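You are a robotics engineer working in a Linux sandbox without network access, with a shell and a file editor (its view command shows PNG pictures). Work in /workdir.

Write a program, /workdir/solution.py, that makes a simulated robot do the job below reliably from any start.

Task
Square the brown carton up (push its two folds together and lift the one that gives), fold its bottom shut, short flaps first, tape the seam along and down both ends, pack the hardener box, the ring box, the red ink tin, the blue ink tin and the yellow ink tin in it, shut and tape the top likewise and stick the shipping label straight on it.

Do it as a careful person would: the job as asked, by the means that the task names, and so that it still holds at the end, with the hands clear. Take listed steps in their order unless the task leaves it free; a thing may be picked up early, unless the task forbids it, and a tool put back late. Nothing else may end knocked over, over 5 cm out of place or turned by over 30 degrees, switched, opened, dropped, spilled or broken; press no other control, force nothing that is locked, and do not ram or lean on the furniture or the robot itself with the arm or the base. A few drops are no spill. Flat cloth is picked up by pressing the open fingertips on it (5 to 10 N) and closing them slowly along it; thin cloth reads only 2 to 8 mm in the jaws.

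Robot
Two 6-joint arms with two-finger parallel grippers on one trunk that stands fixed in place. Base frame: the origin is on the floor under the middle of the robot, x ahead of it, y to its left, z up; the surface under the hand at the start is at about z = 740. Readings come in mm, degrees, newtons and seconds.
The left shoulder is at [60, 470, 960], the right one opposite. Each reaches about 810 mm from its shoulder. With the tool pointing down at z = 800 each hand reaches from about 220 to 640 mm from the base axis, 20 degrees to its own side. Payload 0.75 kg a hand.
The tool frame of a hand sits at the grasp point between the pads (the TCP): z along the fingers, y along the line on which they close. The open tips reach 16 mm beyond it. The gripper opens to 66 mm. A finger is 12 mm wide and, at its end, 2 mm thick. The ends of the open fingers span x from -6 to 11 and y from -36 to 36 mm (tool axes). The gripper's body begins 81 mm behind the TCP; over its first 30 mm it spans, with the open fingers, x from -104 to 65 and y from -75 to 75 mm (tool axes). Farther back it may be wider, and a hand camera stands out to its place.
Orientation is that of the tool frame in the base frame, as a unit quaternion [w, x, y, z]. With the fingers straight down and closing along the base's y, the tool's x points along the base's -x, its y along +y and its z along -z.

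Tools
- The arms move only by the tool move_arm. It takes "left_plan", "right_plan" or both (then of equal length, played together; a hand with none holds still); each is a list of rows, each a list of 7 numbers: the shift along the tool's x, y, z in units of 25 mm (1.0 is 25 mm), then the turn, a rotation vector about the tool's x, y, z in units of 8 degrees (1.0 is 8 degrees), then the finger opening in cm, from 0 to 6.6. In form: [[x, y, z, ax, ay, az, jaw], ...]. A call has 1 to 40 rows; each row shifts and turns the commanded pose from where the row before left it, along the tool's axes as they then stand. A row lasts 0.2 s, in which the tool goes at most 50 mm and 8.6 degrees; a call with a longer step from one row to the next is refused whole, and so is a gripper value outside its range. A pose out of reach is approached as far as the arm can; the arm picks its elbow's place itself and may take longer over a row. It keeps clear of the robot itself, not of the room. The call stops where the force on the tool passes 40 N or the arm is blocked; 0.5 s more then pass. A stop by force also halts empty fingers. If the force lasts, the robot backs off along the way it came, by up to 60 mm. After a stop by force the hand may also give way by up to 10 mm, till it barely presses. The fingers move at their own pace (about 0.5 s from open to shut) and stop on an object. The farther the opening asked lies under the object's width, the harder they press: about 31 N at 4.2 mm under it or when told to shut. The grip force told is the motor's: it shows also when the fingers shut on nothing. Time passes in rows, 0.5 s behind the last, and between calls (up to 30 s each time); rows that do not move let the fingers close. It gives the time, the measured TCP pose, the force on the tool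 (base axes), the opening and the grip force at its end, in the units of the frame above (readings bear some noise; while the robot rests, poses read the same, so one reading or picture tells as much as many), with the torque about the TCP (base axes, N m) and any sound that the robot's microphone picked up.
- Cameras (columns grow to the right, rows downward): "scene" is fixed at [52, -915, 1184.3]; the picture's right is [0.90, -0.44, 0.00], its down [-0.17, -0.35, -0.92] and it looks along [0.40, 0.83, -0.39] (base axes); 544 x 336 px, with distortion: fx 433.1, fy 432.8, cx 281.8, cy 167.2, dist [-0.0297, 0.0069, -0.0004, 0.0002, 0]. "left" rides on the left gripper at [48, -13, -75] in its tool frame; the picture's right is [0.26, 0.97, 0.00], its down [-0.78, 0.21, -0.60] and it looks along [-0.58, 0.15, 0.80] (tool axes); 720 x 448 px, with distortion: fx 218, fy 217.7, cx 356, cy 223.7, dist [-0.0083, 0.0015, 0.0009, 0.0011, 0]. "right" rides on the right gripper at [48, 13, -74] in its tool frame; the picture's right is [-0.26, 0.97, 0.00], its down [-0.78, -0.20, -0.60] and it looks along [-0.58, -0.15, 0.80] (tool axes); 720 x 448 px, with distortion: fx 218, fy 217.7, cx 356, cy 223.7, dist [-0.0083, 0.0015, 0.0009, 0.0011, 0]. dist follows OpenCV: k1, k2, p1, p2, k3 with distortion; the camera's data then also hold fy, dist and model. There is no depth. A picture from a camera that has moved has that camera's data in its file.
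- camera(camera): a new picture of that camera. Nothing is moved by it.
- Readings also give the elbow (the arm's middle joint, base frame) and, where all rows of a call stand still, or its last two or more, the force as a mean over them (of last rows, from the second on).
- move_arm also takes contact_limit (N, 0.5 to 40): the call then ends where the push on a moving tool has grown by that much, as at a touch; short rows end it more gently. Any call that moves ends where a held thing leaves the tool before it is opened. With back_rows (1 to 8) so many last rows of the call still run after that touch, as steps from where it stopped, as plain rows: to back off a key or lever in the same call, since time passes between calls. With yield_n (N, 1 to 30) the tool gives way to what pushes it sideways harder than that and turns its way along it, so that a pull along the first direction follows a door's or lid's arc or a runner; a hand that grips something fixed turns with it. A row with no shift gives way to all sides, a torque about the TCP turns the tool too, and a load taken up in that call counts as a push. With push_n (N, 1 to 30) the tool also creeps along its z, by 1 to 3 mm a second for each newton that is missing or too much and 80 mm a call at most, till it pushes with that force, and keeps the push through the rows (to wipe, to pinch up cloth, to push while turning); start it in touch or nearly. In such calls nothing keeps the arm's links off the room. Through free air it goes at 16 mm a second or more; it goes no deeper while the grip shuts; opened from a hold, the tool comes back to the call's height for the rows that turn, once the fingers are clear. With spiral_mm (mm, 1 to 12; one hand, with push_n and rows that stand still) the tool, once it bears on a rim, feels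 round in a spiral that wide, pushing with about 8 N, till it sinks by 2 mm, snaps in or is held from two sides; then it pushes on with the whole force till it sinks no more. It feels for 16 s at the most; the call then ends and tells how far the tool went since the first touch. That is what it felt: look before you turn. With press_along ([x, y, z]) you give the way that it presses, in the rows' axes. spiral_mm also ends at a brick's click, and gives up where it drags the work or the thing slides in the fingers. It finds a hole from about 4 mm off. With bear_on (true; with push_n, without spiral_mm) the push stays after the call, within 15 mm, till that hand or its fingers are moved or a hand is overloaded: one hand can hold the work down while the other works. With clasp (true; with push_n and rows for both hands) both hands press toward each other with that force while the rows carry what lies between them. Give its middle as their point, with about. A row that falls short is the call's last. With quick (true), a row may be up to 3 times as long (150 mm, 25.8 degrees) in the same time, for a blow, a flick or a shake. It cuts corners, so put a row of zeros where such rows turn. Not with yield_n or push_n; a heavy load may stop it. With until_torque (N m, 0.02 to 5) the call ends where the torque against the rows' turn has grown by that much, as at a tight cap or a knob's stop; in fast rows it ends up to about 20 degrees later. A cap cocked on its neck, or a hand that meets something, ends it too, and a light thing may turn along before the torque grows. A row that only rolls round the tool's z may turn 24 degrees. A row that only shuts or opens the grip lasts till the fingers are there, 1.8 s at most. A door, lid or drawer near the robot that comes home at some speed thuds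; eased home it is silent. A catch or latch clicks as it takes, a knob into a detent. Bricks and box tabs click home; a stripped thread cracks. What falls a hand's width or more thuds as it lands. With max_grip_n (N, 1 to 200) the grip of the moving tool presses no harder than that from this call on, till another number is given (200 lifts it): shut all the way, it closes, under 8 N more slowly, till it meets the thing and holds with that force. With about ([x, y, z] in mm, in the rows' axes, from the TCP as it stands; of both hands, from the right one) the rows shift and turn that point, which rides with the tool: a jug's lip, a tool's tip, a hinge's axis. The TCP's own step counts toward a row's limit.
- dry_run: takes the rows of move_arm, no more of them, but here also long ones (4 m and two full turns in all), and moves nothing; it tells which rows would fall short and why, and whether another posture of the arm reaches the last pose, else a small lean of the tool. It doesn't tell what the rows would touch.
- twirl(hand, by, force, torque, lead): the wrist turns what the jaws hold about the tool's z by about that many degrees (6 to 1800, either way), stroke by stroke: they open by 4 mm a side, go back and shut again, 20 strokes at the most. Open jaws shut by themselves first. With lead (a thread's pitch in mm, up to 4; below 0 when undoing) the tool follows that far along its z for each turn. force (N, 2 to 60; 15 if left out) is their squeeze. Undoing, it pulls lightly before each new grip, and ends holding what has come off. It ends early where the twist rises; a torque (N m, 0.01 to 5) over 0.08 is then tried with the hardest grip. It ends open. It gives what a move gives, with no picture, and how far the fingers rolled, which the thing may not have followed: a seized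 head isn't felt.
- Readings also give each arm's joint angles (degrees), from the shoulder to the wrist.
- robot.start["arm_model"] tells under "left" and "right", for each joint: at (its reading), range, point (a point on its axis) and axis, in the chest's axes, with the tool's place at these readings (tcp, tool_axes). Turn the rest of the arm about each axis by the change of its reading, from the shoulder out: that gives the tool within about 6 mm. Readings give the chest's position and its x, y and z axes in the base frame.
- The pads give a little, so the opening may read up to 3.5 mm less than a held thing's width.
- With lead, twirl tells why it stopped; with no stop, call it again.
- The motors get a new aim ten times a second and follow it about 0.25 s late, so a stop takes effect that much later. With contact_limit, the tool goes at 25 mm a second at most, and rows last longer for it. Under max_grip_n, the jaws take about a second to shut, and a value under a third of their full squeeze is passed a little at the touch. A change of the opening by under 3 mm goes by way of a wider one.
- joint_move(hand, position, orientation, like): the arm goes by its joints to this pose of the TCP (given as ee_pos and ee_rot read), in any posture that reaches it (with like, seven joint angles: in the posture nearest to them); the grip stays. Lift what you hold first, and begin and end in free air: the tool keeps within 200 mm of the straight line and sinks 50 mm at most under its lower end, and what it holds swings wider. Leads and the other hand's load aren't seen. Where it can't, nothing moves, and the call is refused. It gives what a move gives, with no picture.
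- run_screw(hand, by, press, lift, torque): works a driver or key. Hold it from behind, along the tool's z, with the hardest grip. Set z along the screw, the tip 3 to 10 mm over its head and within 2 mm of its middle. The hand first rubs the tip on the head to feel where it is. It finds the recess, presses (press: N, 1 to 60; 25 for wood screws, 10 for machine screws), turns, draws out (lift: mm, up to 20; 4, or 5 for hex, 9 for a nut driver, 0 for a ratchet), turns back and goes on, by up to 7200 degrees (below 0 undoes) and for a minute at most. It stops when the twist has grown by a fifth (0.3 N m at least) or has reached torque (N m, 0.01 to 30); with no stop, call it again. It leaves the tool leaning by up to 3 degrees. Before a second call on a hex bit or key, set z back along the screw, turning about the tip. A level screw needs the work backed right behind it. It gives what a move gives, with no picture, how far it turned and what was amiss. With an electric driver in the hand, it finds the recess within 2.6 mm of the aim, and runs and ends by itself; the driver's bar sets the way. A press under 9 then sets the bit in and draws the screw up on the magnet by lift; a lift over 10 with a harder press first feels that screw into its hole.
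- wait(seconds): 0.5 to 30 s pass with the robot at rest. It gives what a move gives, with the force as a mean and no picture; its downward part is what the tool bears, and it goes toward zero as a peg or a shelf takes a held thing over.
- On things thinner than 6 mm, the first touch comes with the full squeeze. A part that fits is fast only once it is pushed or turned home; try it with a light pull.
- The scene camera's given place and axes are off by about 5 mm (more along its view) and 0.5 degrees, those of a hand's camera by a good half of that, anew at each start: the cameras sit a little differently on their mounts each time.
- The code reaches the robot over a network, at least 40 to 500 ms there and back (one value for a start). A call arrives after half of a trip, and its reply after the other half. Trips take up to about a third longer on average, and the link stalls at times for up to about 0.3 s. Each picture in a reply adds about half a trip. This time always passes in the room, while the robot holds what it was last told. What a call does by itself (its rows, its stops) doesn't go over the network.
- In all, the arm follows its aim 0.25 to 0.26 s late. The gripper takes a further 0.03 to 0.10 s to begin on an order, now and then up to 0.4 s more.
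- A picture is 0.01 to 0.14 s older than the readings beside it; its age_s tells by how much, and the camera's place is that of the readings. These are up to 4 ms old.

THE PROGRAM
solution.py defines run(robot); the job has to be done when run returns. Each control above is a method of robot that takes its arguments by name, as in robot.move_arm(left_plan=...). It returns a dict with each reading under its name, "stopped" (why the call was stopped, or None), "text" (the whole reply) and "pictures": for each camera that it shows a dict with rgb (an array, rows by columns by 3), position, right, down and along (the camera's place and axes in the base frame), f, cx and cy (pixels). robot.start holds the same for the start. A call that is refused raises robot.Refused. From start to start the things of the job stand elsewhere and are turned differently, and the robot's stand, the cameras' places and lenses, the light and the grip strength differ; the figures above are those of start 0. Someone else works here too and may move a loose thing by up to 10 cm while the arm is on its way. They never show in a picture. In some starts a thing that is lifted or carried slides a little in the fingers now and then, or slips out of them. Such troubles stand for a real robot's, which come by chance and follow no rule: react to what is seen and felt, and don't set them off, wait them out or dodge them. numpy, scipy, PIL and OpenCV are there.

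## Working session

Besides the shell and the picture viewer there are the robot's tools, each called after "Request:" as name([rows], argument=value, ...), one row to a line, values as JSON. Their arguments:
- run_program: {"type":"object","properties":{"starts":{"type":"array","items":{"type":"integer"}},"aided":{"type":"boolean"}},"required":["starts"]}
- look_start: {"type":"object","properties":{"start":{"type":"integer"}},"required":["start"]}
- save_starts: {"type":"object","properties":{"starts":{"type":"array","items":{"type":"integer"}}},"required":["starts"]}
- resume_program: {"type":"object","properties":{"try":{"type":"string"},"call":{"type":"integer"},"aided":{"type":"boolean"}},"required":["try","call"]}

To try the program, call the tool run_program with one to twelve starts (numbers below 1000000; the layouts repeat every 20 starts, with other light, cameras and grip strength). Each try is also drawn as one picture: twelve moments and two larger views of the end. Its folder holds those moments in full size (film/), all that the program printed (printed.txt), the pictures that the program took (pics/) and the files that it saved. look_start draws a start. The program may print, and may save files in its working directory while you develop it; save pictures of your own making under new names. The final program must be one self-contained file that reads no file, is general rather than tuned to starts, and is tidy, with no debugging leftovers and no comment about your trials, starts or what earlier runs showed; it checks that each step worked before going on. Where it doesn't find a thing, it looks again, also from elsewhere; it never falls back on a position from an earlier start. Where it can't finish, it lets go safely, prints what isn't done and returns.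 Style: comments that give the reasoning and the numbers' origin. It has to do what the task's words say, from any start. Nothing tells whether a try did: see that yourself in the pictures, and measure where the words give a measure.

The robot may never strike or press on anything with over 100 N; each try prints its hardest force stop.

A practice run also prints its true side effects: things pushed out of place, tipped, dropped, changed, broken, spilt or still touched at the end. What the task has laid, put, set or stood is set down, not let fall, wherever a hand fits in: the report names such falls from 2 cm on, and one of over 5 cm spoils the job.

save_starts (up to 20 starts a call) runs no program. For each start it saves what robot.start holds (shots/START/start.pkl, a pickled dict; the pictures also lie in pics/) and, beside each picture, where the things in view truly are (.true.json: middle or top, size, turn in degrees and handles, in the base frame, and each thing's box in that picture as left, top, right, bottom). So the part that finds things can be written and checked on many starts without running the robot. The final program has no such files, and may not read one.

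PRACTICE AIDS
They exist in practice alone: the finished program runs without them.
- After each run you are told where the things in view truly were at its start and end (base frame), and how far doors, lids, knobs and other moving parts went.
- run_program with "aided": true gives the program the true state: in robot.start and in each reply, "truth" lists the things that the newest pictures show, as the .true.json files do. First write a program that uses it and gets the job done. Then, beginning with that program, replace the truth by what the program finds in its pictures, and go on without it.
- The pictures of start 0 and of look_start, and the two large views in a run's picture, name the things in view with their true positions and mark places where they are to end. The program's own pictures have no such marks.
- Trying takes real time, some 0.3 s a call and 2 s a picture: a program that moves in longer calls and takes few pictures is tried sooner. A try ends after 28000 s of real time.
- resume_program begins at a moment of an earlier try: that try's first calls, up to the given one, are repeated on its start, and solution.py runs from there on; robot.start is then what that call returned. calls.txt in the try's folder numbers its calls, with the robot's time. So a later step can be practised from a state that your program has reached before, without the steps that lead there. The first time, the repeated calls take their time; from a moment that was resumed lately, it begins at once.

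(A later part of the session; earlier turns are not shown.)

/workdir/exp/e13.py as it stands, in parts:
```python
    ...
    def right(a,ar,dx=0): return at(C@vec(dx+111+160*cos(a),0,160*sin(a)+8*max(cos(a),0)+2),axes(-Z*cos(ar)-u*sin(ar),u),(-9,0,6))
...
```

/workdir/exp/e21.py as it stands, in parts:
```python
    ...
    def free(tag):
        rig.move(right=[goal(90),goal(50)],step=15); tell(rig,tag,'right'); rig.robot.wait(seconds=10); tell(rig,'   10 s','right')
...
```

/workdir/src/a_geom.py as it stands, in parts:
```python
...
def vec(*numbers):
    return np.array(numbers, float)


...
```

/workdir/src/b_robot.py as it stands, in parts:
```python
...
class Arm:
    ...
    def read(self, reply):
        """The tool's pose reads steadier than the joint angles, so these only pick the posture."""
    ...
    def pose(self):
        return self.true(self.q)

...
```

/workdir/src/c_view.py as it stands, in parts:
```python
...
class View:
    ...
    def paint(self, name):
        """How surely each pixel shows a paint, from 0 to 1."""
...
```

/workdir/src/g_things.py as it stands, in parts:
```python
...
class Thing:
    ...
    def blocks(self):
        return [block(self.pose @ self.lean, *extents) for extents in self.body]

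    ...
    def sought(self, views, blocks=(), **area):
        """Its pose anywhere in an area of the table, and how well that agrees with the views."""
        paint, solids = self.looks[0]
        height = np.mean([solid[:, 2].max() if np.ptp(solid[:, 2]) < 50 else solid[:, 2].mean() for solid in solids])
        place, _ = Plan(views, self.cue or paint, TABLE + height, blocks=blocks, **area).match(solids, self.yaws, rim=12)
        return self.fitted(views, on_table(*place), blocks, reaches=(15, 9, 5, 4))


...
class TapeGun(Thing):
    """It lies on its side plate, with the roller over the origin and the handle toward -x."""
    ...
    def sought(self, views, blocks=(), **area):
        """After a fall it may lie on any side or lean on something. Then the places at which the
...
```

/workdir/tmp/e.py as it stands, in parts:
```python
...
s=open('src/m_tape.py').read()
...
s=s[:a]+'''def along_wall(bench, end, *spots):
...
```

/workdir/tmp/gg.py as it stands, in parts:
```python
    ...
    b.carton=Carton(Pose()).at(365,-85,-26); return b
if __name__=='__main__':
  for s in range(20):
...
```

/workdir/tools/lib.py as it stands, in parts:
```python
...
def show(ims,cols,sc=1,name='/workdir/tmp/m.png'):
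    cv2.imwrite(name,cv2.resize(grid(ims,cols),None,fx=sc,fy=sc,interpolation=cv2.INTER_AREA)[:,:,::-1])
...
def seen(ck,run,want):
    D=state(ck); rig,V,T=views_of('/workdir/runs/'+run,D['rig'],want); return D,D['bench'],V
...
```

View /workdir/tmp/m.png

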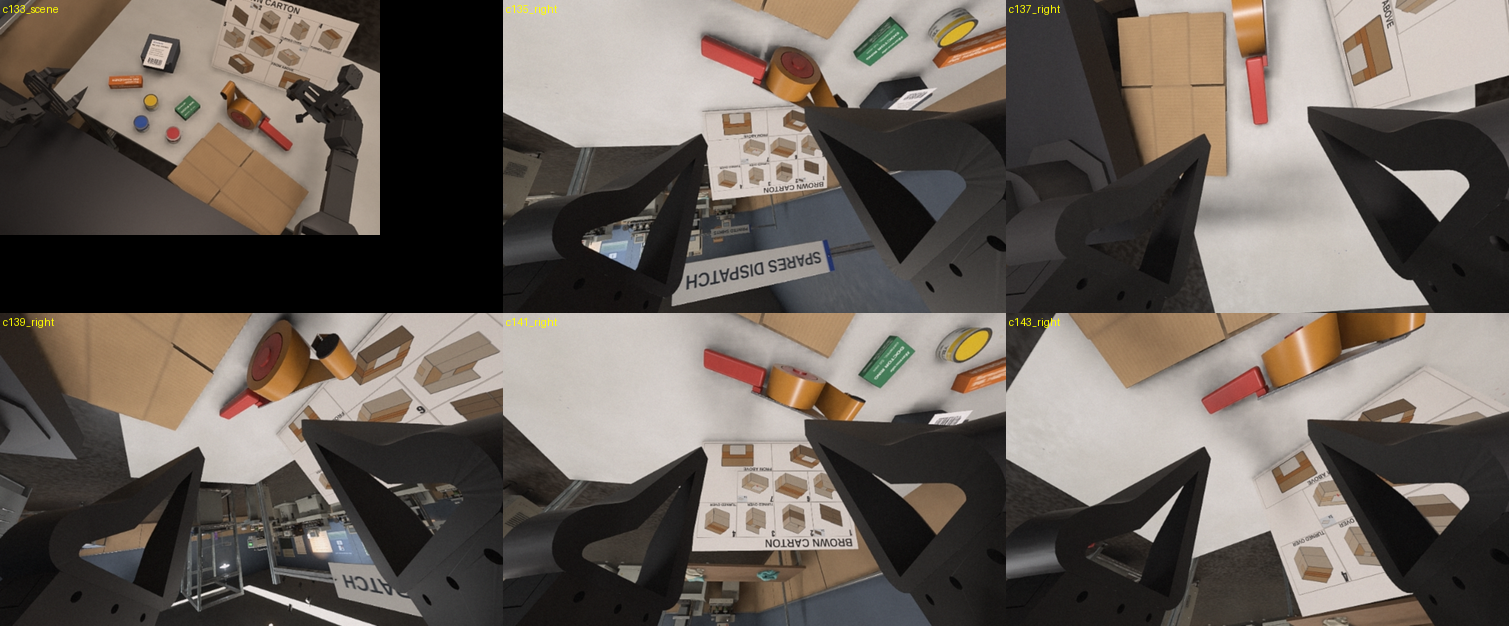

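```bash
cd /workdir && cat tmp/g1.py; cat tools/lib.py; cat src/f_fit.py; grep -n -E "gun options|find|GUN" runs/075_start3/dev.txt | sed -n 1,60p | cut -c1-220
```

```text
exec(open('/workdir/tools/lib.py').read())
import time
def note(w,v): print('  ',w,np.round(v,2).tolist())
def report(pose,G,t):
    c=pose@vec(-141.5,46,29); print('   err',c-G@vec(*t['centre']),'yaw %.0f/%.0f tilt %.0f/%.0f'%(pose.yaw,t['yaw'],np.degrees(np.arccos(pose.R[2,2])),t['tilt']))
D,b,V=seen('065_start26/ck_long2.pkl','065_start26',[535,537,539,542])
g=TapeGun(); t=[t for t in V[0].truth if 'gun' in t['name']][0]
for vs in (V,V[:3],[V[0],V[3]],V[:2]+V[3:]):
    t0=time.time(); pose,ag=g.sought(vs,b.blocks(b.gun),x=(300,800),y=(-700,-100)); print(len(vs),'%.2f'%ag,'%.1fs'%(time.time()-t0)); report(pose,D['G'],t)
pose,ag=g.sought(V,b.blocks(b.gun),x=(300,800),y=(-700,-100))
show([drawn(v,[(p,[pose@s for s in S]) for p,S in g.looks],crop=240) for v in V],4,0.8)
for s in range(0,20,2):
    rig,V,T,flat=calibrated(s); t0=time.time(); pose,ag=g.sought(V,x=(130,850),y=(-850,-250)); print(s,'%.2f'%ag,'%.1fs'%(time.time()-t0),end=''); report(pose,Pose(),T['red tape gun'])
import pickle,sys,glob,json,os
for _f in sorted(glob.glob('/workdir/src/[a-y]_*.py')): exec(compile(open(_f).read(),_f,'exec'))
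np.set_printoptions(precision=1,suppress=True,linewidth=200)
def load(run):
    d=pickle.load(open(run+'/log.pkl','rb'))
    return d['start'],d['log']
def pic(run,e):
    (c,p),=e['reply']['pictures'].items()
    return c,dict(p,rgb=cv2.imread(run+'/'+p['file'])[:,:,::-1])
def aims(st,L):
    """yield (entry, {side:(q,q_aim)}) for the move calls of a whole (not resumed) run"""
    A={s:forward(s,np.delete(st[s+'_joint angles'],2)) for s in SIDES}
    for e in L:
        if e['call']!='move_arm': continue
        r=e['reply'];o={}
        for s in SIDES:
            q=np.delete(r[s+'_joint angles'],2)
            for row in e['kw'].get(s+'_plan',[]): A[s]=A[s]@Pose(vec(*row[:3])*25,from_rotvec(vec(*row[3:6])*8))
            if r['stopped']: A[s]=forward(s,q)
            o[s]=(q,inverse(s,A[s],q))
        yield e,o
def survey_dir(s): return f'/workdir/runs/{40+s//10:03d}_start{s}'
def all_truth(st,L):
    T={}
    for r in [st]+[e['reply'] for e in L]:
        for t in r.get('truth',[]): T[(t['name'],tuple(t['centre'])) if t['name']=='ink tin' else t['name']]=t
    return T
class _Still:
    def __init__(self,st): self.start=st
def views_of(run,rig=None,want=None):
    st,L=load(run); rig=rig or Rig(_Still(st)); out=[]
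    for a in rig.arms.values(): a.read(st)
    for e in L:
        if e['call']=='camera':
            if want is None or e['n'] in want:
                c,p=pic(run,e); v=View(rig,c,p); v.n=e['n']; v.truth=e['reply'].get('truth'); out.append(v)
        elif 'left_joint angles' in e['reply']:
            for a in rig.arms.values(): a.read(e['reply']); a.jaw=a.width
    return rig,out,all_truth(st,L)
def grid(ims,cols):
    h=max(i.shape[0] for i in ims); w=max(i.shape[1] for i in ims); M=np.zeros((h*-(-len(ims)//cols),w*cols,3),np.uint8)
    for k,i in enumerate(ims): M[k//cols*h:k//cols*h+i.shape[0],k%cols*w:k%cols*w+i.shape[1]]=i if i.ndim==3 else i[...,None]
    return M
def show(ims,cols,sc=1,name='/workdir/tmp/m.png'):
    cv2.imwrite(name,cv2.resize(grid(ims,cols),None,fx=sc,fy=sc,interpolation=cv2.INTER_AREA)[:,:,::-1])
def calibrated(s):
    rig,V,T=views_of(survey_dir(s)); d=pickle.load(open(f'/workdir/tmp/cal{s}.pkl','rb')); rig.white=d['white']
    for k,a in rig.arms.items(): a.offsets,a.sag,b=d['cal'][k]; a.base=Pose(*b)
    for k,m in d['mounts'].items(): rig.mounts[k]=Pose(*m)
    for v in V: v.place()
    return rig,V,T,d['flat']
def drawn(v,parts,blocks=(),reach=4,crop=None,z=2):
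    im=cv2.resize(v.rgb,None,fx=z,fy=z,interpolation=cv2.INTER_CUBIC); allp=[]
    for paint,solids in parts:
        o=Outline(v,solids,paint,reach,blocks); at=v.project(o.points(np.vstack(solids)))
        for a,e,op,f in zip(at,o.edge,o.open,o.found):
            if op: cv2.circle(im,tuple(np.int32(np.round((a+.5)*z-.5))),1,(0,255,0) if f and np.linalg.norm(a-e)<2 else (255,0,255),-1); allp.append(a)
    if crop:
        c=np.mean(allp,0) if allp else vec(360,224); x=int(np.clip(c[0]-crop/2,0,v.width-crop)*z); y=int(np.clip(c[1]-crop/2,0,v.height-crop)*z)
        im=im[y:y+int(crop*z),x:x+int(crop*z)]
    return im
def state(path):
    g=globals(); src=open('/workdir/src/dev.py').read(); g['_pk']=pickle
    exec(src[src.index('def thaw'):src.index('def gauge')],g)
    return thaw(path)[1]
def seen(ck,run,want):
    D=state(ck); rig,V,T=views_of('/workdir/runs/'+run,D['rig'],want); return D,D['bench'],V
def unrolled(v,c):
    s,y=np.meshgrid(np.arange(-215,215.),np.arange(83,-84.,-1)); over=np.maximum(np.abs(s)-HALF_LENGTH,0)
    P=c.pose@np.stack([np.clip(s,-HALF_LENGTH,HALF_LENGTH),y,HALF_HEIGHT-over],-1); N=np.where(over[...,None]>0,np.sign(s)[...,None]*X,Z)@c.pose.R.T
    im=sample(v.rgb,v.project(P))*(((v.pose.p-P)*N).sum(-1)>0)[...,None]; im=np.uint8(255*(im/255)**0.7)
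    im[83,::4]=im[59,::8]=im[107,::8]=255
    for k in (-164,-114,114,164): im[::4,215+k]=255
    return im


# ----------------------------------------------------------------------------------------------
# Finding things: a model's outline is laid on the edges of its paint in several pictures.
# ----------------------------------------------------------------------------------------------

CUBE = np.array([(x, y, z) for x in (-1, 1) for y in (-1, 1) for z in (-1, 1)], float)


def corners(a_block):
    return a_block[0] @ (CUBE * a_block[1])


def drum(x, y, radius, heights):
    return np.array([(x + radius * cos(a), y + radius * sin(a), z) for z in heights for a in range(0, 360, 15)])


def hidden(eye, points, blocks):
    """Whether a block stands between the eye and each point."""
    behind = np.zeros(points.shape[:-1], bool)
    for pose, half in blocks:
        start = pose.inv() @ eye
        way = pose.inv() @ points - start + 1e-9
        a, b = (-half - start) / way, (half - start) / way
        enters, leaves = np.minimum(a, b).max(-1), np.maximum(a, b).min(-1)
        behind |= (enters < leaves) & (leaves > 0) & (enters < 0.99)
    return behind


class Outline:
    """Points on the outline of some convex solids in a view, and the paint's edge near each,
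    sought `reach` mm to both sides. `open` tells the points in sight, `found` those with an edge."""

    def __init__(self, view, solids, paint, reach, blocks=()):
        self.view = view
        vertices = np.vstack(solids)
        pixels = view.project(vertices)
        cover = np.zeros(view.free.shape, np.float32)
        rows, first = [np.zeros((0, 5))], 0
        for solid in solids:
            own = pixels[first:first + len(solid)]
            view.fill(cover, solid, 1)
            if own.min() > -9e3:
                hull = cv2.convexHull(np.float32(own), returnPoints=False)[:, 0]
                for i, j in zip(hull, np.roll(hull, -1)):
                    side = own[j] - own[i]
                    count = int(np.clip(np.linalg.norm(side) / 6, 1, 40))
                    outward = unit(vec(side[1], -side[0]) + 1e-9)
                    rows.append([(first + i, first + j, (k + 0.5) / count, *outward) for k in range(count)])
            first += len(solid)
        rows = np.vstack(rows + [np.zeros(5)])
        self.ends, self.share, self.normal = rows[:, :2].astype(int), rows[:, 2:3], rows[:, 3:]
        points = self.points(vertices)
        at = view.project(points)
        self.open = (view.inside(at, 5) & (sample(cover, at + 2.5 * self.normal) < 0.3)
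                     & (sample(cover, at - 1.5 * self.normal) > 0.5) & (sample(view.free, at) > 0.99)
                     & ~hidden(view.pose.p, points, blocks))
        self.mm = np.linalg.norm(points - view.pose.p, axis=1) / view.focal[0]      # per pixel
        offset, self.found = self.seek(at, view.paint(paint), np.clip(reach / self.mm, 3, 50))
        self.found &= self.open
        # The room's walls are as brown as the carton: beyond the table, an edge may not show.
        x, y, _ = view.at_height(at, TABLE).T
        beyond = (x < 300) | (x > 780) | (y > 400) | (points[:, 2] > view.pose.p[2])
        self.open &= self.found | ~beyond | (sample(view.paint(paint), at + 4 * self.normal) < 0.4)
        self.edge = at + offset[:, None] * self.normal
        if reach < 8:
            self.edge += self.sharpen()[:, None] * self.normal

    def points(self, vertices):
        return (1 - self.share) * vertices[self.ends[:, 0]] + self.share * vertices[self.ends[:, 1]]

    def seek(self, at, paint, reach):
        """Along each normal, where the paint drops most from one stretch to the next."""
        span = 24 if reach.mean() < 8 else 12
        steps = np.arange(-30 - span, 30 + span) + 0.5
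        line = at[:, None] + (steps * reach[:, None] / 30)[..., None] * self.normal[:, None]
        usable = self.view.inside(line) & (sample(self.view.free, line) > 0.99)

        def stretches(values):
            sums = np.cumsum(np.pad(values, ((0, 0), (1, 0))), axis=1)
            return (sums[:, span:] - sums[:, :-span]) / span

        means, sight = stretches(sample(paint, line)), stretches(usable)
        drop = (means[:, :-span] - means[:, span:]) * (sight[:, :-span] + sight[:, span:] > 1.99)
        best = np.argmax(drop - 0.2 * np.abs(np.linspace(-1, 1, 61)), axis=1)
        return (best - 30) * reach / 30, (drop[np.arange(len(at)), best] > 0.5) & (best % 60 > 0)

    def sharpen(self):
        """The last fraction of a pixel: where the colour is halfway from inside to outside."""
        steps = np.arange(-2.75, 3, 0.5)
        colours = sample(np.float32(self.view.rgb), self.edge[:, None] + steps[:, None] * self.normal[:, None])
        inner, outer = colours[:, :2].mean(1), colours[:, -2:].mean(1)
        change = inner - outer
        part = ((colours - outer[:, None]) * change[:, None]).sum(2) / ((change ** 2).sum(1)[:, None] + 1)
        return np.clip(part, 0, 1).sum(1) * 0.5 - 3

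    def misses(self, vertices):
        """Pixels from the model's outline to the edges found."""
        at = self.view.project(self.points(vertices)[self.found])
        return ((at - self.edge[self.found]) * self.normal[self.found]).sum(1)


def fit(parts, start, spread, blocks=(), reaches=(25, 15, 9, 5, 4)):
    """The numbers at which a model suits the views best, and the share of its outline in sight
    that then lies on an edge. parts(numbers) lists views, paint and solids for each of its parts;
    `spread` is how far each number may be expected to lie from `start`."""
    start, spread = np.array(start, float), np.array(spread, float)
    change = np.zeros(len(start))
    for reach in reaches:
        outlines = [[Outline(view, solids, paint, reach, blocks) for view in views]
                    for views, paint, solids in parts(start + change * spread)]
        scale = max(0.7, reach / 6)

        def misses(trial):
            shapes = [np.vstack(solids) for _, _, solids in parts(start + trial * spread)]
            return np.concatenate([o.misses(shape) for shape, group in zip(shapes, outlines) for o in group])

        def cost(trial):
            # Stray edges count less and less. Neighbouring points err alike, hence the 0.4.
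            m = misses(trial)
            return np.r_[0.4 * np.sign(m) * np.sqrt(np.log1p((m / scale) ** 2)), trial]

        change = least_squares(cost, change, method="lm", max_nfev=6 * (len(start) + 1),
                               xtol=1e-3, ftol=1e-3).x
    in_sight = sum(o.open.sum() for group in outlines for o in group)
    return start + change * spread, (np.abs(misses(change)) < 2).sum() / max(in_sight, 12)


def cover_best(views, paint, solids, start, spread):
    """A rough fit from far off: the numbers at which solids(numbers) cover most of the paint and
    least else. Each round scatters its trials like the best of the round before."""
    scale, chance = 0.25, np.random.default_rng(0)
    gains = [cv2.resize((2 * view.paint(paint) - 1) * view.free, None, fx=scale, fy=scale,
                        interpolation=cv2.INTER_AREA) for view in views]

    def gain(numbers):
        total, model = 0.0, solids(numbers)
        for view, worth in zip(views, gains):
            cover = np.zeros_like(worth)
            for solid in model:
                view.fill(cover, solid, 1, scale)
            total += (cover * worth).sum()
        return total

    for _ in range(8):
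        good = sorted(chance.normal(start, spread, (120, len(start))), key=gain)[-15:]
        start, spread = np.mean(good, 0), 1.2 * np.std(good, 0)
    return start


class Plan:
    """A paint as seen from above on a level plane: from -1 (absent in all views) to 1."""

    CELL = 3.0

    def __init__(self, views, paint, z, x=(130, 760), y=(-820, 520), blocks=()):
        xs, ys = np.meshgrid(np.arange(*x, self.CELL), np.arange(*y, self.CELL), indexing="ij")
        self.points = np.stack([xs, ys, np.full(xs.shape, z)], -1)
        votes, weights = np.zeros(xs.shape), np.full(xs.shape, 0.1)
        for view in views:
            pixels, ray = view.project(self.points), view.pose.p - self.points
            # Steep views count more: in them an error of height or of tilt shifts things least.
            weight = (view.inside(pixels) * sample(view.free, pixels) * ray[..., 2] ** 2 / (ray ** 2).sum(-1)
                      * ~hidden(view.pose.p, self.points, [STAND_BLOCK, *blocks]))
            votes += weight * (2 * sample(view.paint(paint), pixels) - 1)
            weights += weight
        self.image = np.float32(votes / weights)

    def match(self, faces, yaws, rim=20):
        """x, y and yaw at which convex faces with a bare rim round them suit best, and how well."""
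        half = int((max(np.linalg.norm(face[:, :2], axis=1).max() for face in faces) + rim) / self.CELL) + 1
        padded, best = np.pad(self.image, half), (None, -9)
        for yaw in yaws:
            inner = np.zeros((2 * half + 1,) * 2, np.float32)
            for face in faces:
                cells = (face @ rot_z(yaw).T)[:, 1::-1] / self.CELL + half
                cv2.fillConvexPoly(inner, cv2.convexHull(np.int32(np.round(cells))), 1)
            size = 2 * int(rim / self.CELL) + 1
            outer = cv2.dilate(inner, cv2.getStructuringElement(cv2.MORPH_ELLIPSE, (size, size))) - inner
            score = cv2.matchTemplate(padded, (inner / inner.sum() - outer / outer.sum()) / 2, cv2.TM_CCORR)
            if score.max() > best[1]:
                best = vec(*self.points[np.unravel_index(score.argmax(), score.shape)][:2], yaw), score.max()
        return best
2:[25 42s]  . gun options 0.67 0.13 0.17 0.18 0.14 0.15 0.11 0.12 0.11 0.68 0.45 0.39 0.43 0.41 0.28 0.26 0.55 0.13 0.17 0.14 0.12 0.68 0.39 0.40 0.26
4:[26 74s] GUN start true [551.0, -550.0, 769.0] 13.00 0 age 1 | err [-0.9 -1.3 -1.1] 13 1
8:[47 110s]  . gun options 0.09 0.28 0.18 0.21 0.23 0.30 0.30 0.32 0.16 0.09 0.08 0.08 0.07 0.11 0.10 0.10 0.14 0.16 0.26 0.38 0.13 0.08 0.09 0.12 0.09
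9:[47 110s]  . find 0.38 P[ 515. -274.  799.]z[0.06, 0.05, -1.0]y124
11:[49 120s]  . gun options 0.10 0.21 0.14 0.20 0.27 0.30 0.28 0.22 0.18 0.07 0.07 0.08 0.07 0.08 0.09 0.09 0.08 0.12 0.26 0.43 0.08 0.07 0.08 0.09 0.08
12:[49 120s]  . find 0.43 P[ 515. -274.  797.]z[0.08, 0.06, -1.0]y124
14:[51 129s]  . find 0.95 P[ 649. -209.  740.]z[0.0, 0.0, 1.0]y107
15:[51 129s] GUN found true [642.0, -365.0, 769.0] 106.00 0 age 2 | err [0.8 4.  0. ] 107 0
22:[62 158s]  . find 0.69 P[ 606. -215.  740.]z[0.0, 0.0, 1.0]y113
23:[62 158s] GUN found true [613.0, -370.0, 769.0] 112.00 0 age 0 | err [1.8 3.6 0. ] 113 nan
29:[72 183s]  . gun options 0.61 0.16 0.21 0.17 0.29 0.23 0.35 0.21 0.22 0.16 0.20 0.18 0.22 0.25 0.21 0.18 0.16 0.10 0.25 0.43 0.07 0.07 0.09 0.11 0.12
30:[72 183s]  . find 0.61 P[ 541. -227.  740.]z[0.0, 0.0, 1.0]y124
32:[74 192s]  . gun options 0.57 0.10 0.13 0.15 0.21 0.16 0.12 0.14 0.14 0.66 0.36 0.22 0.23 0.32 0.26 0.31 0.32 0.12 0.14 0.16 0.13 0.65 0.32 0.37 0.27
33:[74 192s]  . find 0.66 P[ 544. -226.  736.]z[-0.03, 0.0, 1.0]y124
35:[76 202s]  . gun options 0.57 0.13 0.14 0.17 0.19 0.16 0.12 0.15 0.14 0.66 0.24 0.23 0.22 0.26 0.21 0.29 0.29 0.12 0.16 0.16 0.14 0.66 0.30 0.32 0.27
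36:[76 202s]  . find 0.66 P[ 544. -226.  735.]z[-0.04, -0.0, 1.0]y124
38:[78 212s]  . gun options 0.59 0.11 0.12 0.17 0.15 0.16 0.15 0.16 0.10 0.64 0.22 0.21 0.22 0.26 0.25 0.26 0.35 0.09 0.14 0.12 0.12 0.64 0.26 0.39 0.26
39:[78 212s]  . find 0.64 P[ 544. -226.  735.]z[-0.04, -0.0, 1.0]y124
41:[80 223s]  . gun options 0.59 0.11 0.14 0.17 0.14 0.13 0.15 0.15 0.13 0.64 0.34 0.28 0.27 0.37 0.25 0.25 0.41 0.10 0.15 0.13 0.14 0.64 0.27 0.39 0.26
42:[80 223s]  . find 0.64 P[ 544. -226.  736.]z[-0.03, -0.01, 1.0]y124
43:[80 223s] GUN found true [576.0, -377.0, 769.0] 123.00 0 age 0 | err [ 2.9  4.4 -3.7] 124 2
49:[90 262s]  . gun options 0.64 0.19 0.22 0.17 0.22 0.23 0.21 0.21 0.18 0.20 0.24 0.23 0.20 0.27 0.31 0.27 0.28 0.16 0.12 0.25 0.15 0.08 0.20 0.11 0.07
50:[90 262s]  . find 0.64 P[ 450. -259.  740.]z[0.0, 0.0, 1.0]y131
52:[92 272s]  . gun options 0.64 0.17 0.19 0.20 0.26 0.23 0.22 0.21 0.16 0.67 0.22 0.28 0.20 0.34 0.24 0.32 0.35 0.14 0.18 0.19 0.18 0.67 0.29 0.35 0.31
53:[92 272s]  . find 0.67 P[ 454. -259.  734.]z[-0.01, -0.0, 1.0]y131
55:[94 281s]  . gun options 0.62 0.16 0.16 0.20 0.24 0.23 0.18 0.18 0.15 0.72 0.24 0.22 0.17 0.24 0.20 0.31 0.31 0.14 0.18 0.19 0.17 0.72 0.24 0.41 0.32
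56:[94 281s]  . find 0.72 P[ 453. -259.  734.]z[-0.01, 0.01, 1.0]y131
57:[94 281s] GUN found true [503.0, -404.0, 769.0] 130.00 0 age 0 | err [ 3.   5.3 -3.4] 131 1
62:[112 341s]  . find 0.73 P[ 647. -567.  740.]z[0.0, 0.0, 1.0]y15
63:[112 341s] GUN found true [493.0, -560.0, 769.0] 14.00 0 age 0 | err [ 0.2 -1.2  0. ] 15 0
67:[135 383s]  . gun options 0.14 0.11 0.12 0.20 0.21 0.17 0.17 0.13 0.10 0.05 0.04 0.08 0.10 0.19 0.21 0.10 0.07 0.10 0.21 0.17 0.12 0.04 0.05 0.19 0.15
68:[135 383s]  . find 0.21 P[ 326. -168.  805.]z[0.62, 0.48, -0.62]y119
70:[137 392s]  . gun options 0.11 0.09 0.12 0.13 0.16 0.13 0.18 0.11 0.11 0.06 0.04 0.07 0.11 0.13 0.22 0.11 0.05 0.11 0.17 0.14 0.14 0.06 0.06 0.24 0.14
71:[137 392s]  . find 0.24 P[ 495. -267.  860.]z[-0.06, 0.01, -1.0]y-55
73:[139 402s]  . gun options 0.14 0.09 0.11 0.13 0.16 0.17 0.18 0.11 0.09 0.07 0.05 0.06 0.09 0.16 0.13 0.10 0.06 0.08 0.15 0.15 0.13 0.07 0.06 0.21 0.10
74:[139 402s]  . find 0.21 P[ 495. -266.  861.]z[-0.04, -0.03, -1.0]y-56
76:[141 414s]  . gun options 0.13 0.09 0.11 0.12 0.16 0.13 0.18 0.10 0.10 0.06 0.04 0.05 0.09 0.13 0.11 0.07 0.06 0.12 0.16 0.16 0.16 0.05 0.08 0.17 0.10
77:[141 414s]  . find 0.18 P[ 360. -162.  855.]z[-0.65, -0.19, -0.74]y120
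79:[143 426s]  . gun options 0.11 0.09 0.11 0.12 0.16 0.12 0.18 0.11 0.11 0.06 0.04 0.05 0.08 0.15 0.11 0.07 0.05 0.12 0.15 0.17 0.16 0.04 0.05 0.16 0.09
80:[143 426s]  . find 0.18 P[ 358. -161.  854.]z[-0.64, -0.19, -0.75]y119
85:[150 447s]  . gun options 0.12 0.12 0.09 0.11 0.18 0.17 0.19 0.12 0.12 0.06 0.05 0.08 0.15 0.18 0.12 0.13 0.08 0.12 0.19 0.16 0.12 0.05 0.06 0.16 0.19
86:[150 447s]  . find 0.19 P[ 342. -152.  858.]z[-0.64, -0.25, -0.73]y119
88:[152 456s]  . gun options 0.10 0.09 0.10 0.13 0.15 0.13 0.15 0.09 0.10 0.07 0.05 0.06 0.13 0.12 0.19 0.13 0.06 0.06 0.15 0.10 0.11 0.07 0.08 0.23 0.15
89:[152 456s]  . find 0.23 P[ 494. -269.  860.]z[-0.04, 0.04, -1.0]y-55
91:[154 466s]  . gun options 0.13 0.09 0.10 0.12 0.12 0.16 0.14 0.08 0.09 0.07 0.05 0.06 0.10 0.12 0.14 0.10 0.06 0.06 0.11 0.18 0.14 0.05 0.06 0.20 0.10
92:[154 466s]  . find 0.20 P[ 494. -269.  859.]z[-0.03, 0.05, -1.0]y-56
94:[156 477s]  . gun options 0.12 0.08 0.11 0.12 0.15 0.14 0.15 0.10 0.09 0.06 0.04 0.05 0.08 0.15 0.11 0.09 0.05 0.11 0.14 0.15 0.14 0.05 0.06 0.17 0.09
95:[156 477s]  . find 0.17 P[ 493. -271.  860.]z[-0.02, 0.1, -0.99]y-56
97:[158 489s]  . gun options 0.10 0.09 0.12 0.12 0.16 0.12 0.17 0.10 0.10 0.06 0.04 0.05 0.07 0.13 0.12 0.08 0.05 0.10 0.14 0.15 0.15 0.04 0.06 0.16 0.08
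98:[158 489s]  . find 0.17 P[ 361. -162.  860.]z[-0.69, -0.21, -0.69]y120
99:[158 489s] TROUBLE line  done take_gun hang_gun stayed _f find <run_path>.Trouble: the tape gun was not found
103:[166 511s]  . gun options 0.16 0.12 0.09 0.09 0.18 0.15 0.17 0.11 0.12 0.06 0.05 0.08 0.17 0.13 0.12 0.11 0.09 0.12 0.19 0.15 0.11 0.06 0.07 0.18 0.19
104:[166 511s]  . find 0.19 P[ 413. -309.  883.]z[0.9, 0.44, -0.06]y-64
106:[168 521s]  . gun options 0.12 0.09 0.10 0.13 0.15 0.09 0.16 0.09 0.09 0.07 0.05 0.07 0.08 0.13 0.18 0.11 0.06 0.07 0.16 0.09 0.11 0.05 0.09 0.25 0.13
107:[168 521s]  . find 0.25 P[ 495. -269.  860.]z[-0.06, 0.05, -1.0]y-55
109:[170 531s]  . gun options 0.13 0.09 0.10 0.11 0.12 0.17 0.15 0.07 0.09 0.07 0.04 0.06 0.07 0.15 0.15 0.09 0.06 0.06 0.12 0.16 0.14 0.06 0.07 0.19 0.11
110:[170 531s]  . find 0.19 P[ 494. -269.  860.]z[-0.01, 0.04, -1.0]y-56
112:[172 543s]  . gun options 0.12 0.09 0.10 0.12 0.12 0.15 0.15 0.10 0.10 0.06 0.04 0.06 0.06 0.14 0.12 0.09 0.05 0.11 0.15 0.14 0.13 0.06 0.08 0.17 0.09
113:[172 543s]  . find 0.17 P[ 494. -270.  859.]z[-0.03, 0.08, -1.0]y-55
115:[174 557s]  . gun options 0.10 0.10 0.11 0.13 0.14 0.12 0.16 0.11 0.10 0.06 0.04 0.06 0.07 0.13 0.10 0.09 0.05 0.11 0.14 0.15 0.14 0.05 0.08 0.15 0.08
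```

```bash
cd /workdir && cat src/c_view.py; cat src/dev.py | cut -c1-260
```

```text
# ----------------------------------------------------------------------------------------------
# Pictures
# ----------------------------------------------------------------------------------------------

# A finger as its hand's camera sees it: z, half width and thickness of some sections. The rail
# that carries the fingers covers the picture from this part of its height on.
FINGER = [(17, 8, 3), (-10, 16, 13), (-28, 22, 22), (-40, 26, 29), (-52, 28, 32), (-76, 20, 34)]
RAIL_ROW = 0.9
SPHERE = np.array([unit((x, y, z)) for x in (-1, 0, 1) for y in (-1, 0, 1) for z in (-1, 0, 1) if x or y or z])

# Paints once the table is white: hue, its tolerance, least and greatest saturation, least and
# greatest brightness (the table's is 1). The limits lie midway between a thing and its ground.
PAINTS = {"card": (32, 9, 0.18, 0.55, 0.25, 9), "taped card": (32, 10, 0.18, 9, 0.14, 9),
          "tape": (30, 12, 0.55, 9, 0.05, 9), "orange": (20, 8, 0.42, 9, 0.2, 9),
          "red": (356, 13, 0.22, 9, 0.2, 9), "yellow": (50, 10, 0.25, 9, 0.4, 9),
          "blue": (224, 16, 0.18, 9, 0.18, 9), "bright blue": (224, 16, 0.27, 9, 0.62, 9),
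          "green": (145, 30, 0.25, 9, 0.12, 9),
          "dark": (0, 999, -9, 0.45, -9, 0.62), "light": (0, 999, -9, 0.15, 0.6, 9)}


def ramp(x, middle, width):
    return np.clip((x - middle) / width + 0.5, 0, 1)


class View:
    """One picture with its lens and the pose of its camera (x right, y down, z along)."""

    def __init__(self, rig, camera, picture):
        self.rgb = np.ascontiguousarray(picture["rgb"])
        self.height, self.width = self.rgb.shape[:2]
        self.focal = vec(picture["f"], picture.get("fy", picture["f"]))
        self.centre = vec(picture["cx"], picture["cy"])
        self.dist = np.array(picture.get("dist", np.zeros(5)), float)
        self.told = camera_pose(picture)
        self.rig, self.camera = rig, camera
        self.arm = rig.arms.get(camera)
        if self.arm:
            self.q = self.arm.q
            self.crept = forward(camera, self.q).inv() @ self.told @ self.arm.eye.inv()     # since its reading
        self.place()
        self.free = self.uncovered()
        self.paints = {}

    def paint(self, name):
        """How surely each pixel shows a paint, from 0 to 1."""
        if name not in self.paints:
            hue, tolerance, pale, deep, dark, bright = PAINTS[name]
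            rgb = cv2.GaussianBlur(np.float32(self.rgb / self.rig.white[self.camera]), (0, 0), 0.6)
            h, s, v = cv2.split(cv2.cvtColor(rgb, cv2.COLOR_RGB2HSV))
            self.paints[name] = np.minimum.reduce([
                ramp(np.abs(wrap(h - hue)), tolerance, -5), ramp(s, pale, 0.16), ramp(s, deep, -0.1),
                ramp(v, dark, 0.15), ramp(v, bright, -0.15)])
        return self.paints[name]

    def place(self):
        """Put the camera where the calibration, as it now stands, has it."""
        if self.arm:
            self.tool = self.arm.true(self.q) @ self.crept
            self.pose = self.tool @ self.arm.eye @ self.rig.mounts[self.camera]
        else:
            self.pose = self.told @ self.rig.mounts[self.camera]

    def uncovered(self):
        """1 where no part of the robot is in the way."""
        free = np.ones((self.height, self.width), np.float32)
        for arm in self.rig.arms.values():
            if arm is self.arm:
                free[int(RAIL_ROW * self.height):] = 0
                for side in (-1, 1):
                    self.fill(free, self.tool @ [(x, side * (arm.width / 2 + y), z) for z, half, thick in FINGER
                                                 for x in (-half, half) for y in (-1, thick)], 0)
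                continue
            for ball in arm_balls(arm.side, arm.q + arm.offsets, arm.width):
                if (ball[:3] - self.pose.p) @ self.pose.R[:, 2] > 2 * ball[3]:
                    self.fill(free, ball[:3] + (ball[3] + 8) * SPHERE, 0)
        return free

    def fill(self, image, points, value, scale=1.0):
        """Paint the outline of a convex body into an image of `scale` times the picture's size."""
        pixels = self.project(points)
        pixels = (pixels[pixels[:, 0] > -9e3] + 0.5) * scale - 0.5
        if len(pixels) > 2:
            cv2.fillConvexPoly(image, cv2.convexHull(np.int32(np.round(pixels * 16))), value, shift=4)

    def project(self, points, pose=None):
        """Pixels of base-frame points. Points behind the camera land far outside the picture."""
        c = (pose or self.pose).inv() @ np.asarray(points, float)
        xy = np.clip(c[..., :2] / np.maximum(c[..., 2:], 1e-3), -20, 20)
        x, y = xy[..., 0], xy[..., 1]
        k1, k2, p1, p2, k3 = self.dist
        r2 = np.minimum(x * x + y * y, 5.0)
        gain = 1 + r2 * (k1 + r2 * (k2 + r2 * k3))
        bent = np.stack([x * gain + 2 * p1 * x * y + p2 * (r2 + 2 * x * x),
                         y * gain + p1 * (r2 + 2 * y * y) + 2 * p2 * x * y], -1)
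        return np.where(c[..., 2:] > 1, bent * self.focal + self.centre, -1e4)

    def rays(self, pixels, pose=None):
        K = np.array([[self.focal[0], 0, self.centre[0]], [0, self.focal[1], self.centre[1]], [0, 0, 1]])
        xy = cv2.undistortPoints(np.asarray(pixels, float).reshape(-1, 1, 2), K, self.dist)[:, 0]
        return np.column_stack([xy, np.ones(len(xy))]) @ (pose or self.pose).R.T

    def on_plane(self, pixels, point, normal=Z, pose=None):
        """Where the rays through pixels meet a plane."""
        rays, eye = self.rays(pixels, pose), (pose or self.pose).p
        return eye + rays * ((point - eye) @ normal / (rays @ normal))[:, None]

    def at_height(self, pixels, z, pose=None):
        return self.on_plane(pixels, z * Z, Z, pose)

    def inside(self, pixels, margin=2):
        return ((pixels[..., 0] >= margin) & (pixels[..., 0] < self.width - 1 - margin)
                & (pixels[..., 1] >= margin) & (pixels[..., 1] < self.height - 1 - margin))


def sample(image, pixels):
    """The image's values at pixels (any shape x 2), interpolated."""
    flat = np.asarray(pixels, np.float32).reshape(-1, 2)
    parts = [cv2.remap(image, flat[i:i + 30000, None], None, cv2.INTER_LINEAR,
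                       borderMode=cv2.BORDER_REPLICATE) for i in range(0, len(flat), 30000)]
    return np.concatenate(parts).reshape(pixels.shape[:-1] + image.shape[2:])


import pickle as _pk, time as _tm
class Logged:
    """Development wrapper: logs every call."""
    def __init__(self, robot, base=0):
        self._r=robot; self.start=robot.start; self.Refused=robot.Refused; self.n=base; self.log=[]; self.truth={}
        self._take(robot.start); self.last=robot.start; self.t0=_tm.time(); self.time=robot.start.get('time',0)
    def _take(self,r):
        if r.get('pictures'): self.fresh=r.get('truth',[])
        for t in r.get('truth',[]):
            self.truth[t['name']]=dict(t,n=self.n) if r.get('pictures') or t['name'] not in self.truth else self.truth[t['name']]
    def __getattr__(self,name):
        f=getattr(self._r,name)
        def call(**kw):
            self.n+=1
            r=f(**kw); self._take(r); self.last=r; self.time=r.get('time',self.time)
            e={k:v for k,v in r.items() if k!='pictures'}
            e['pictures']={}
            for c,p in r.get('pictures',{}).items():
                fn=f'c{self.n:03d}_{c}.png'
                if not MOCK: cv2.imwrite(fn,p['rgb'][:,:,::-1])
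                e['pictures'][c]={**{k:v for k,v in p.items() if k!='rgb'},'file':fn}
            self.log.append(dict(n=self.n,call=name,kw=kw,reply=e,wall=_tm.time()-self.t0))
            for ln in r.get('text','').split('\n'):
                if 'out of reach' in ln: say(ln[:200])
            if r.get('stopped'): say('stopped:',r['stopped'])
            if r.get('heard'): say('heard',r['heard'])
            return r
        return call
    def dump(self):
        _pk.dump(dict(start={k:v for k,v in self.start.items()},log=self.log),open('log.pkl','wb'))
np.set_printoptions(precision=1,suppress=True,linewidth=200)
DEV={}; MOCK=False; RESUME=None
def say(*a):
    r=DEV['rig'].robot; ln=' '.join([f'[{r.n} {r.time:.0f}s]',*[('%.2f'%x if isinstance(x,float) else str(x)) for x in a]])
    if MOCK: print(ln)
    else: open('dev.txt','a').write(ln+'\n')
def note(what,vals):
    say(' .',what,*[f'P{v.p.round()}z{v.R[:,2].round(2).tolist()}y{v.yaw:.0f}' if isinstance(v,Pose) else v.round() if isinstance(v,np.ndarray) and v.size>3 else v for v in vals if isinstance(v,(Pose,np.ndarray,float,int,str))])
def checkpoint(name):
    rig,bench=DEV['rig'],DEV['bench']; r=rig.robot
    if r.truth and r.log and r.log[-1]['call']!='move_arm': rig.stay(rig.left)
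    memo={}
    def enc(o):
        if isinstance(o,(View,Logged)): return None
        if isinstance(o,dict): return {k:enc(v) for k,v in o.items()}
        if isinstance(o,(list,tuple)): return type(o)(enc(v) for v in o)
        if type(o).__name__ in globals() and hasattr(o,'__dict__'):
            if id(o) not in memo: memo[id(o)]=m={'__class__':type(o).__name__}; m.update(enc(o.__dict__))
            return memo[id(o)]
        return o
    _pk.dump(dict(n=r.n,truth=r.truth,dev=enc(DEV)),open(f'ck_{name}.pkl','wb'))
    say(f'CHECKPOINT {name} wall={_tm.time()-r.t0:.0f}')
def thaw(path):
    d=_pk.load(open('/workdir/runs/'+path,'rb')); memo={}
    def dec(o):
        if isinstance(o,dict) and '__class__' in o:
            if id(o) not in memo:
                memo[id(o)]=x=object.__new__(globals()[o['__class__']]); x.__dict__.update({k:dec(v) for k,v in o.items() if k!='__class__'})
            return memo[id(o)]
        if isinstance(o,dict): return {k:dec(v) for k,v in o.items()}
        if isinstance(o,(list,tuple)): return type(o)(dec(v) for v in o)
        return o
    return d,dec(d['dev'])
def gauge():
    T=DEV['rig'].robot.truth
    if 'brown carton back wall' in T:
        t=T['brown carton']; b=T['brown carton back wall']
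        DEV['G']=DEV['bench'].carton.pose@Pose([1.3,0,0])@on_table(*t['centre'][:2],atan2(b['pivot'][1]-t['centre'][1],b['pivot'][0]-t['centre'][0])).inv()
def tell(tag='',cam=None):
    if MOCK: return
    rig=DEV['rig']; r=rig.robot
    for c in (cam or '').split() if r.truth else (): rig.look(c)
    T=r.truth; s=tag+':'
    for a in rig.arms.values(): s+=f' {a.side[0].upper()} err{a.pose.p-a.goal.p} F{a.force.round()} w{a.width:.0f}'
    def now(n):
        n='brown carton '+n
        return ('%.0f'%T[n]['now']+('' if r.n-T[n].get('n',0)<4 else '?')) if n in T else '-'
    if 'G' in DEV and 'brown carton left wall' in T:
        a,b=[DEV['G']@vec(*T[f'brown carton {k} wall']['centre']) for k in SIDES]
        s+=f" | C{((a+b)/2).round()} y{atan2(*(b-a)[1::-1]):.1f}"
        s+=' W '+now('left wall')+'/'+now('right wall')+' B '+' '.join(now(k+' bottom flap') for k in ('left','right','front','back'))+' T '+' '.join(now(k+' top flap') for k in ('left','right','front','back'))
    say(s)
def run(robot):
    if RESUME:
        d,dev=thaw(RESUME); DEV.update(dev); rig=DEV['rig']; rig.robot=Logged(robot,d['n']); rig.robot.truth={**d['truth'],**rig.robot.truth}
    else:
        DEV['rig']=rig=Rig(Logged(robot)); DEV['bench']=Bench(rig)
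    b=DEV['bench']; fresh=Bench(rig)
    for t,f in zip([b.gun,b.feeder,b.leaflet,*b.items],[fresh.gun,fresh.feeder,fresh.leaflet,*fresh.items]): vars(t).update({k:v for k,v in vars(f).items() if k!='pose'})
    b.gun.__class__=TapeGun
    for k,v in vars(fresh).items(): vars(b).setdefault(k,v)
    try: main(DEV['bench'])
    except Exception:
        import traceback; tb='\n'.join(l for l in traceback.format_exc().split('\n') if not l.startswith('    '))[-600:]; MOCK or print(tb); say(tb)
    finally: rig.robot.dump()
def gshow(tag,cams='scene'):
    tell(tag,cams)
    if MOCK: return
    rig=DEV['rig']; b=DEV['bench']; g=rig.robot.truth.get('red tape gun'); P=(rig.right.pose@b.gun_grip.inv()).moved(b.gun_shift)
    say('      roller',b.carton.pose.inv()@(P@ROLLER),'gun err',g and P.inv()@(DEV['G']@vec(*g['centre']))-vec(-141.5,47,29),[t for t in rig.robot.fresh if 'tape' in t['name'] and 'gun' not in t['name']] or '')
def ishow(item=None):
    if MOCK: return
    r=DEV['rig'].robot; b=DEV['bench']; T=r.truth
    if 'G' not in DEV: return
    a,c=[DEV['G']@vec(*T[f'brown carton {k} wall']['centre']) for k in SIDES]; C=Pose((a+c)/2,rot_z(wrap(atan2(*(c-a)[1::-1]),180)))
    seen={}
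    for e in r.log[-3:]:
        for t in e['reply'].get('truth',[]) if e['reply']['pictures'] else []:
            if 'centre' not in t: continue
            p=C.inv()@(DEV['G']@vec(*t['centre']))
            if 'carton' not in t['name'] and abs(p[0])<130 and abs(p[1])<100: seen[tuple(p.round())]=f"{t['name'][:4]}{p.round()}t{t.get('tilt')}"
    say('   true',*seen.values())
def lshow(tag,cams='left right scene'):
    tell(tag,cams)
    if MOCK or 'G' not in DEV: return
    rig=DEV['rig']; b=DEV['bench']; g=rig.robot.truth.get('shipping label'); p=DEV['G']@vec(*g['centre'])
    say('      label',rig.robot.n-g['n'],'in carton',b.carton.pose.inv()@p,'in tool',rig.left.pose.inv()@p,{k:v for k,v in g.items() if k not in('name','n','centre')})
def trace():
    import traceback; tb=traceback.format_exc(); say('TROUBLE line ',' '.join(re.findall(r'in (\w+)\n',tb)),tb.strip().split('\n')[-1])
NAMES='survey clear square stood short long taped upright flared packed short2 long2 taped2 label pressed tidy'.split()
def steps(bench,first='survey',last='tidy'):
    for k in range(NAMES.index(first),NAMES.index(last)+1):
        if not done(bench,STEPS[k][1]): print('NOT DONE',NAMES[k]); return
        if k==0: gauge()
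        checkpoint(NAMES[k])
    print('done')
def cshow(tag,want=None,cam='scene'):
    """true pose of the carton against a wanted one"""
    if MOCK: return
    rig=DEV['rig']; rig.look(cam); T={t['name']:t for t in rig.robot.fresh}
    P={k[13:]:DEV['G']@vec(*t['centre']) for k,t in T.items() if k.startswith('brown carton') and 'centre' in t}
    s=tag
    for a in rig.arms.values(): s+=f' {a.side[0].upper()} err{a.pose.p-a.goal.p} rot{rotvec(a.goal.R.T@a.pose.R).round()} F{a.force.round()}'
    for w in ('right','back','left','front'):
        if w+' top flap' in P and w+' bottom flap' in P:
            d=P[w+' bottom flap']-P[w+' top flap']; s+=f' axis el {atan2(d[2],np.hypot(*d[:2])):.0f}'; break
    if want: s+=f' (want {np.degrees(np.arcsin(want.pose.R[2,2])):.0f})'+''.join(f' {w[0]}{(want.pose.inv()@P[w+" wall"]).round()}' for w in ('left','right','back') if w+' wall' in P)
    say(s,'W',*[T[k]['now'] for k in ('brown carton right wall',) if k in T])
```

```bash
cd /workdir && cat > tmp/g2.py <<'EOF'
exec(open('/workdir/tools/lib.py').read())
import time
def note(w,v): pass
def sets(runs):
    for run in runs:
        D,b,V=seen(run+'/ck_survey.pkl',run,range(30,999))
        groups=[]; last=None
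        for v in V:
            t=[t for t in v.truth or [] if 'gun' in t['name']]
            if v.camera=='right' and v.rig.right.width<40 and 0: continue
            if not t:
                if groups: groups[-1][1].append(v)
                continue
            t=t[0]; key=(tuple(t['centre']),t['yaw'])
            if key!=last: groups.append((t,[]))
            groups[-1][1].append(v); last=key
        for t,vs in groups:
            k=next((i for i,v in enumerate(vs) if v.camera=='scene'),None)
            if k is None: continue
            while k+1<len(vs) and vs[k+1].camera=='scene': k+=1
            out=[vs[k]]
            for v in vs[k+1:]:
                if v.camera=='scene': break
                out.append(v)
            if len(out)>=3: yield run,D,b,t,out
S=list(sets(['068_start10','068_start3','069_start10','069_start3','075_start16','075_start3','075_start5','075_start8']))
if __name__=='__main__':
  for run,D,b,t,vs in S:
    g=TapeGun(); c=D['G']@vec(*t['centre']); s=f"{run} {vs[0].n} {t['centre']} y{t['yaw']:.0f} t{t['tilt']}:"
    for n in range(2,len(vs)+1):
        t0=time.time(); pose,ag=g.sought(vs[:n],b.blocks(b.gun),x=(c[0]-200,c[0]+240),y=(c[1]-280,c[1]+320))
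        s+=' | %.2f e%.0f t%.0f %.0fs'%(ag,np.linalg.norm(pose@vec(-141.5,46,29)-c),np.degrees(np.arccos(min(pose.R[2,2],1))),time.time()-t0)
        if ag>g.sure and n>2 or n==5: break
    print(s,flush=True)
EOF
python3 - <<'EOF'
exec(open('/workdir/tmp/g2.py').read().replace("__name__=='__main__'","0"))
for run,D,b,t,vs in S: print(run,[v.n for v in vs],t['centre'],t['yaw'],t['tilt'])
run,D,b,t,vs=[s for s in S if s[0]=='075_start3' and s[4][0].n>130][0]
show([np.uint8(np.dstack([v.paint('red'),v.paint('tape'),v.paint('card')])*255*(0.3+0.7*v.free[...,None])) for v in vs],3,0.6)
EOF
```

```text
069_start10 [47, 49, 51, 53, 56] [508.0, -562.0, 789.0] 111.0 90
069_start10 [91, 93, 95] [407.0, -659.0, 767.0] -49.0 176
069_start10 [106, 108, 110] [399.0, -540.0, 769.0] 6.0 0
069_start10 [126, 128, 130, 132, 135] [559.0, -467.0, 789.0] 82.0 90
069_start10 [148, 150, 152] [404.0, -717.0, 769.0] -71.0 0
069_start10 [171, 173, 175, 177, 180] [521.0, -383.0, 789.0] -75.0 90
069_start10 [193, 195, 197] [237.0, -684.0, 769.0] -152.0 0
069_start10 [210, 212, 214, 216] [293.0, -777.0, 767.0] -109.0 176
069_start10 [228, 230, 232] [406.0, -540.0, 769.0] 4.0 0
069_start3 [46, 48, 51] [536.0, -555.0, 789.0] 61.0 90
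069_start3 [63, 65, 67, 69] [324.0, -642.0, 769.0] -163.0 0
069_start3 [87, 89, 92] [451.0, -490.0, 777.0] -146.0 10
075_start16 [47, 49, 52] [454.0, -618.0, 769.0] 71.0 0
075_start16 [65, 67, 69] [442.0, -668.0, 769.0] -45.0 0
075_start16 [87, 89, 92] [465.0, -607.0, 769.0] -70.0 0
075_start16 [111, 113, 115, 117, 119, 121] [661.0, -369.0, 767.0] -69.0 176
075_start3 [45, 47, 49, 51, 54] [642.0, -365.0, 769.0] 106.0 0
075_start3 [60, 62, 64] [613.0, -370.0, 769.0] 112.0 0
075_start3 [70, 72, 74, 76, 78, 80, 82] [576.0, -377.0, 769.0] 123.0 0
075_start3 [88, 90, 92, 94, 96] [503.0, -404.0, 769.0] 130.0 0
075_start3 [110, 112, 114] [493.0, -560.0, 769.0] 14.0 0
075_start3 [133, 135, 137, 139, 141, 143, 146] [503.0, -258.0, 789.0] 85.0 90
075_start5 [46, 48, 50, 52, 54, 57] [597.0, -262.0, 772.0] 84.0 5
075_start5 [74, 76, 78, 80, 82, 84, 87] [530.0, -118.0, 836.0] 70.0 90
075_start8 [53, 55, 57, 59, 61, 63, 66] [572.0, -429.0, 772.0] 62.0 5
075_start8 [85, 87, 89, 91, 93, 95, 98] [521.0, -152.0, 827.0] 78.0 90
```

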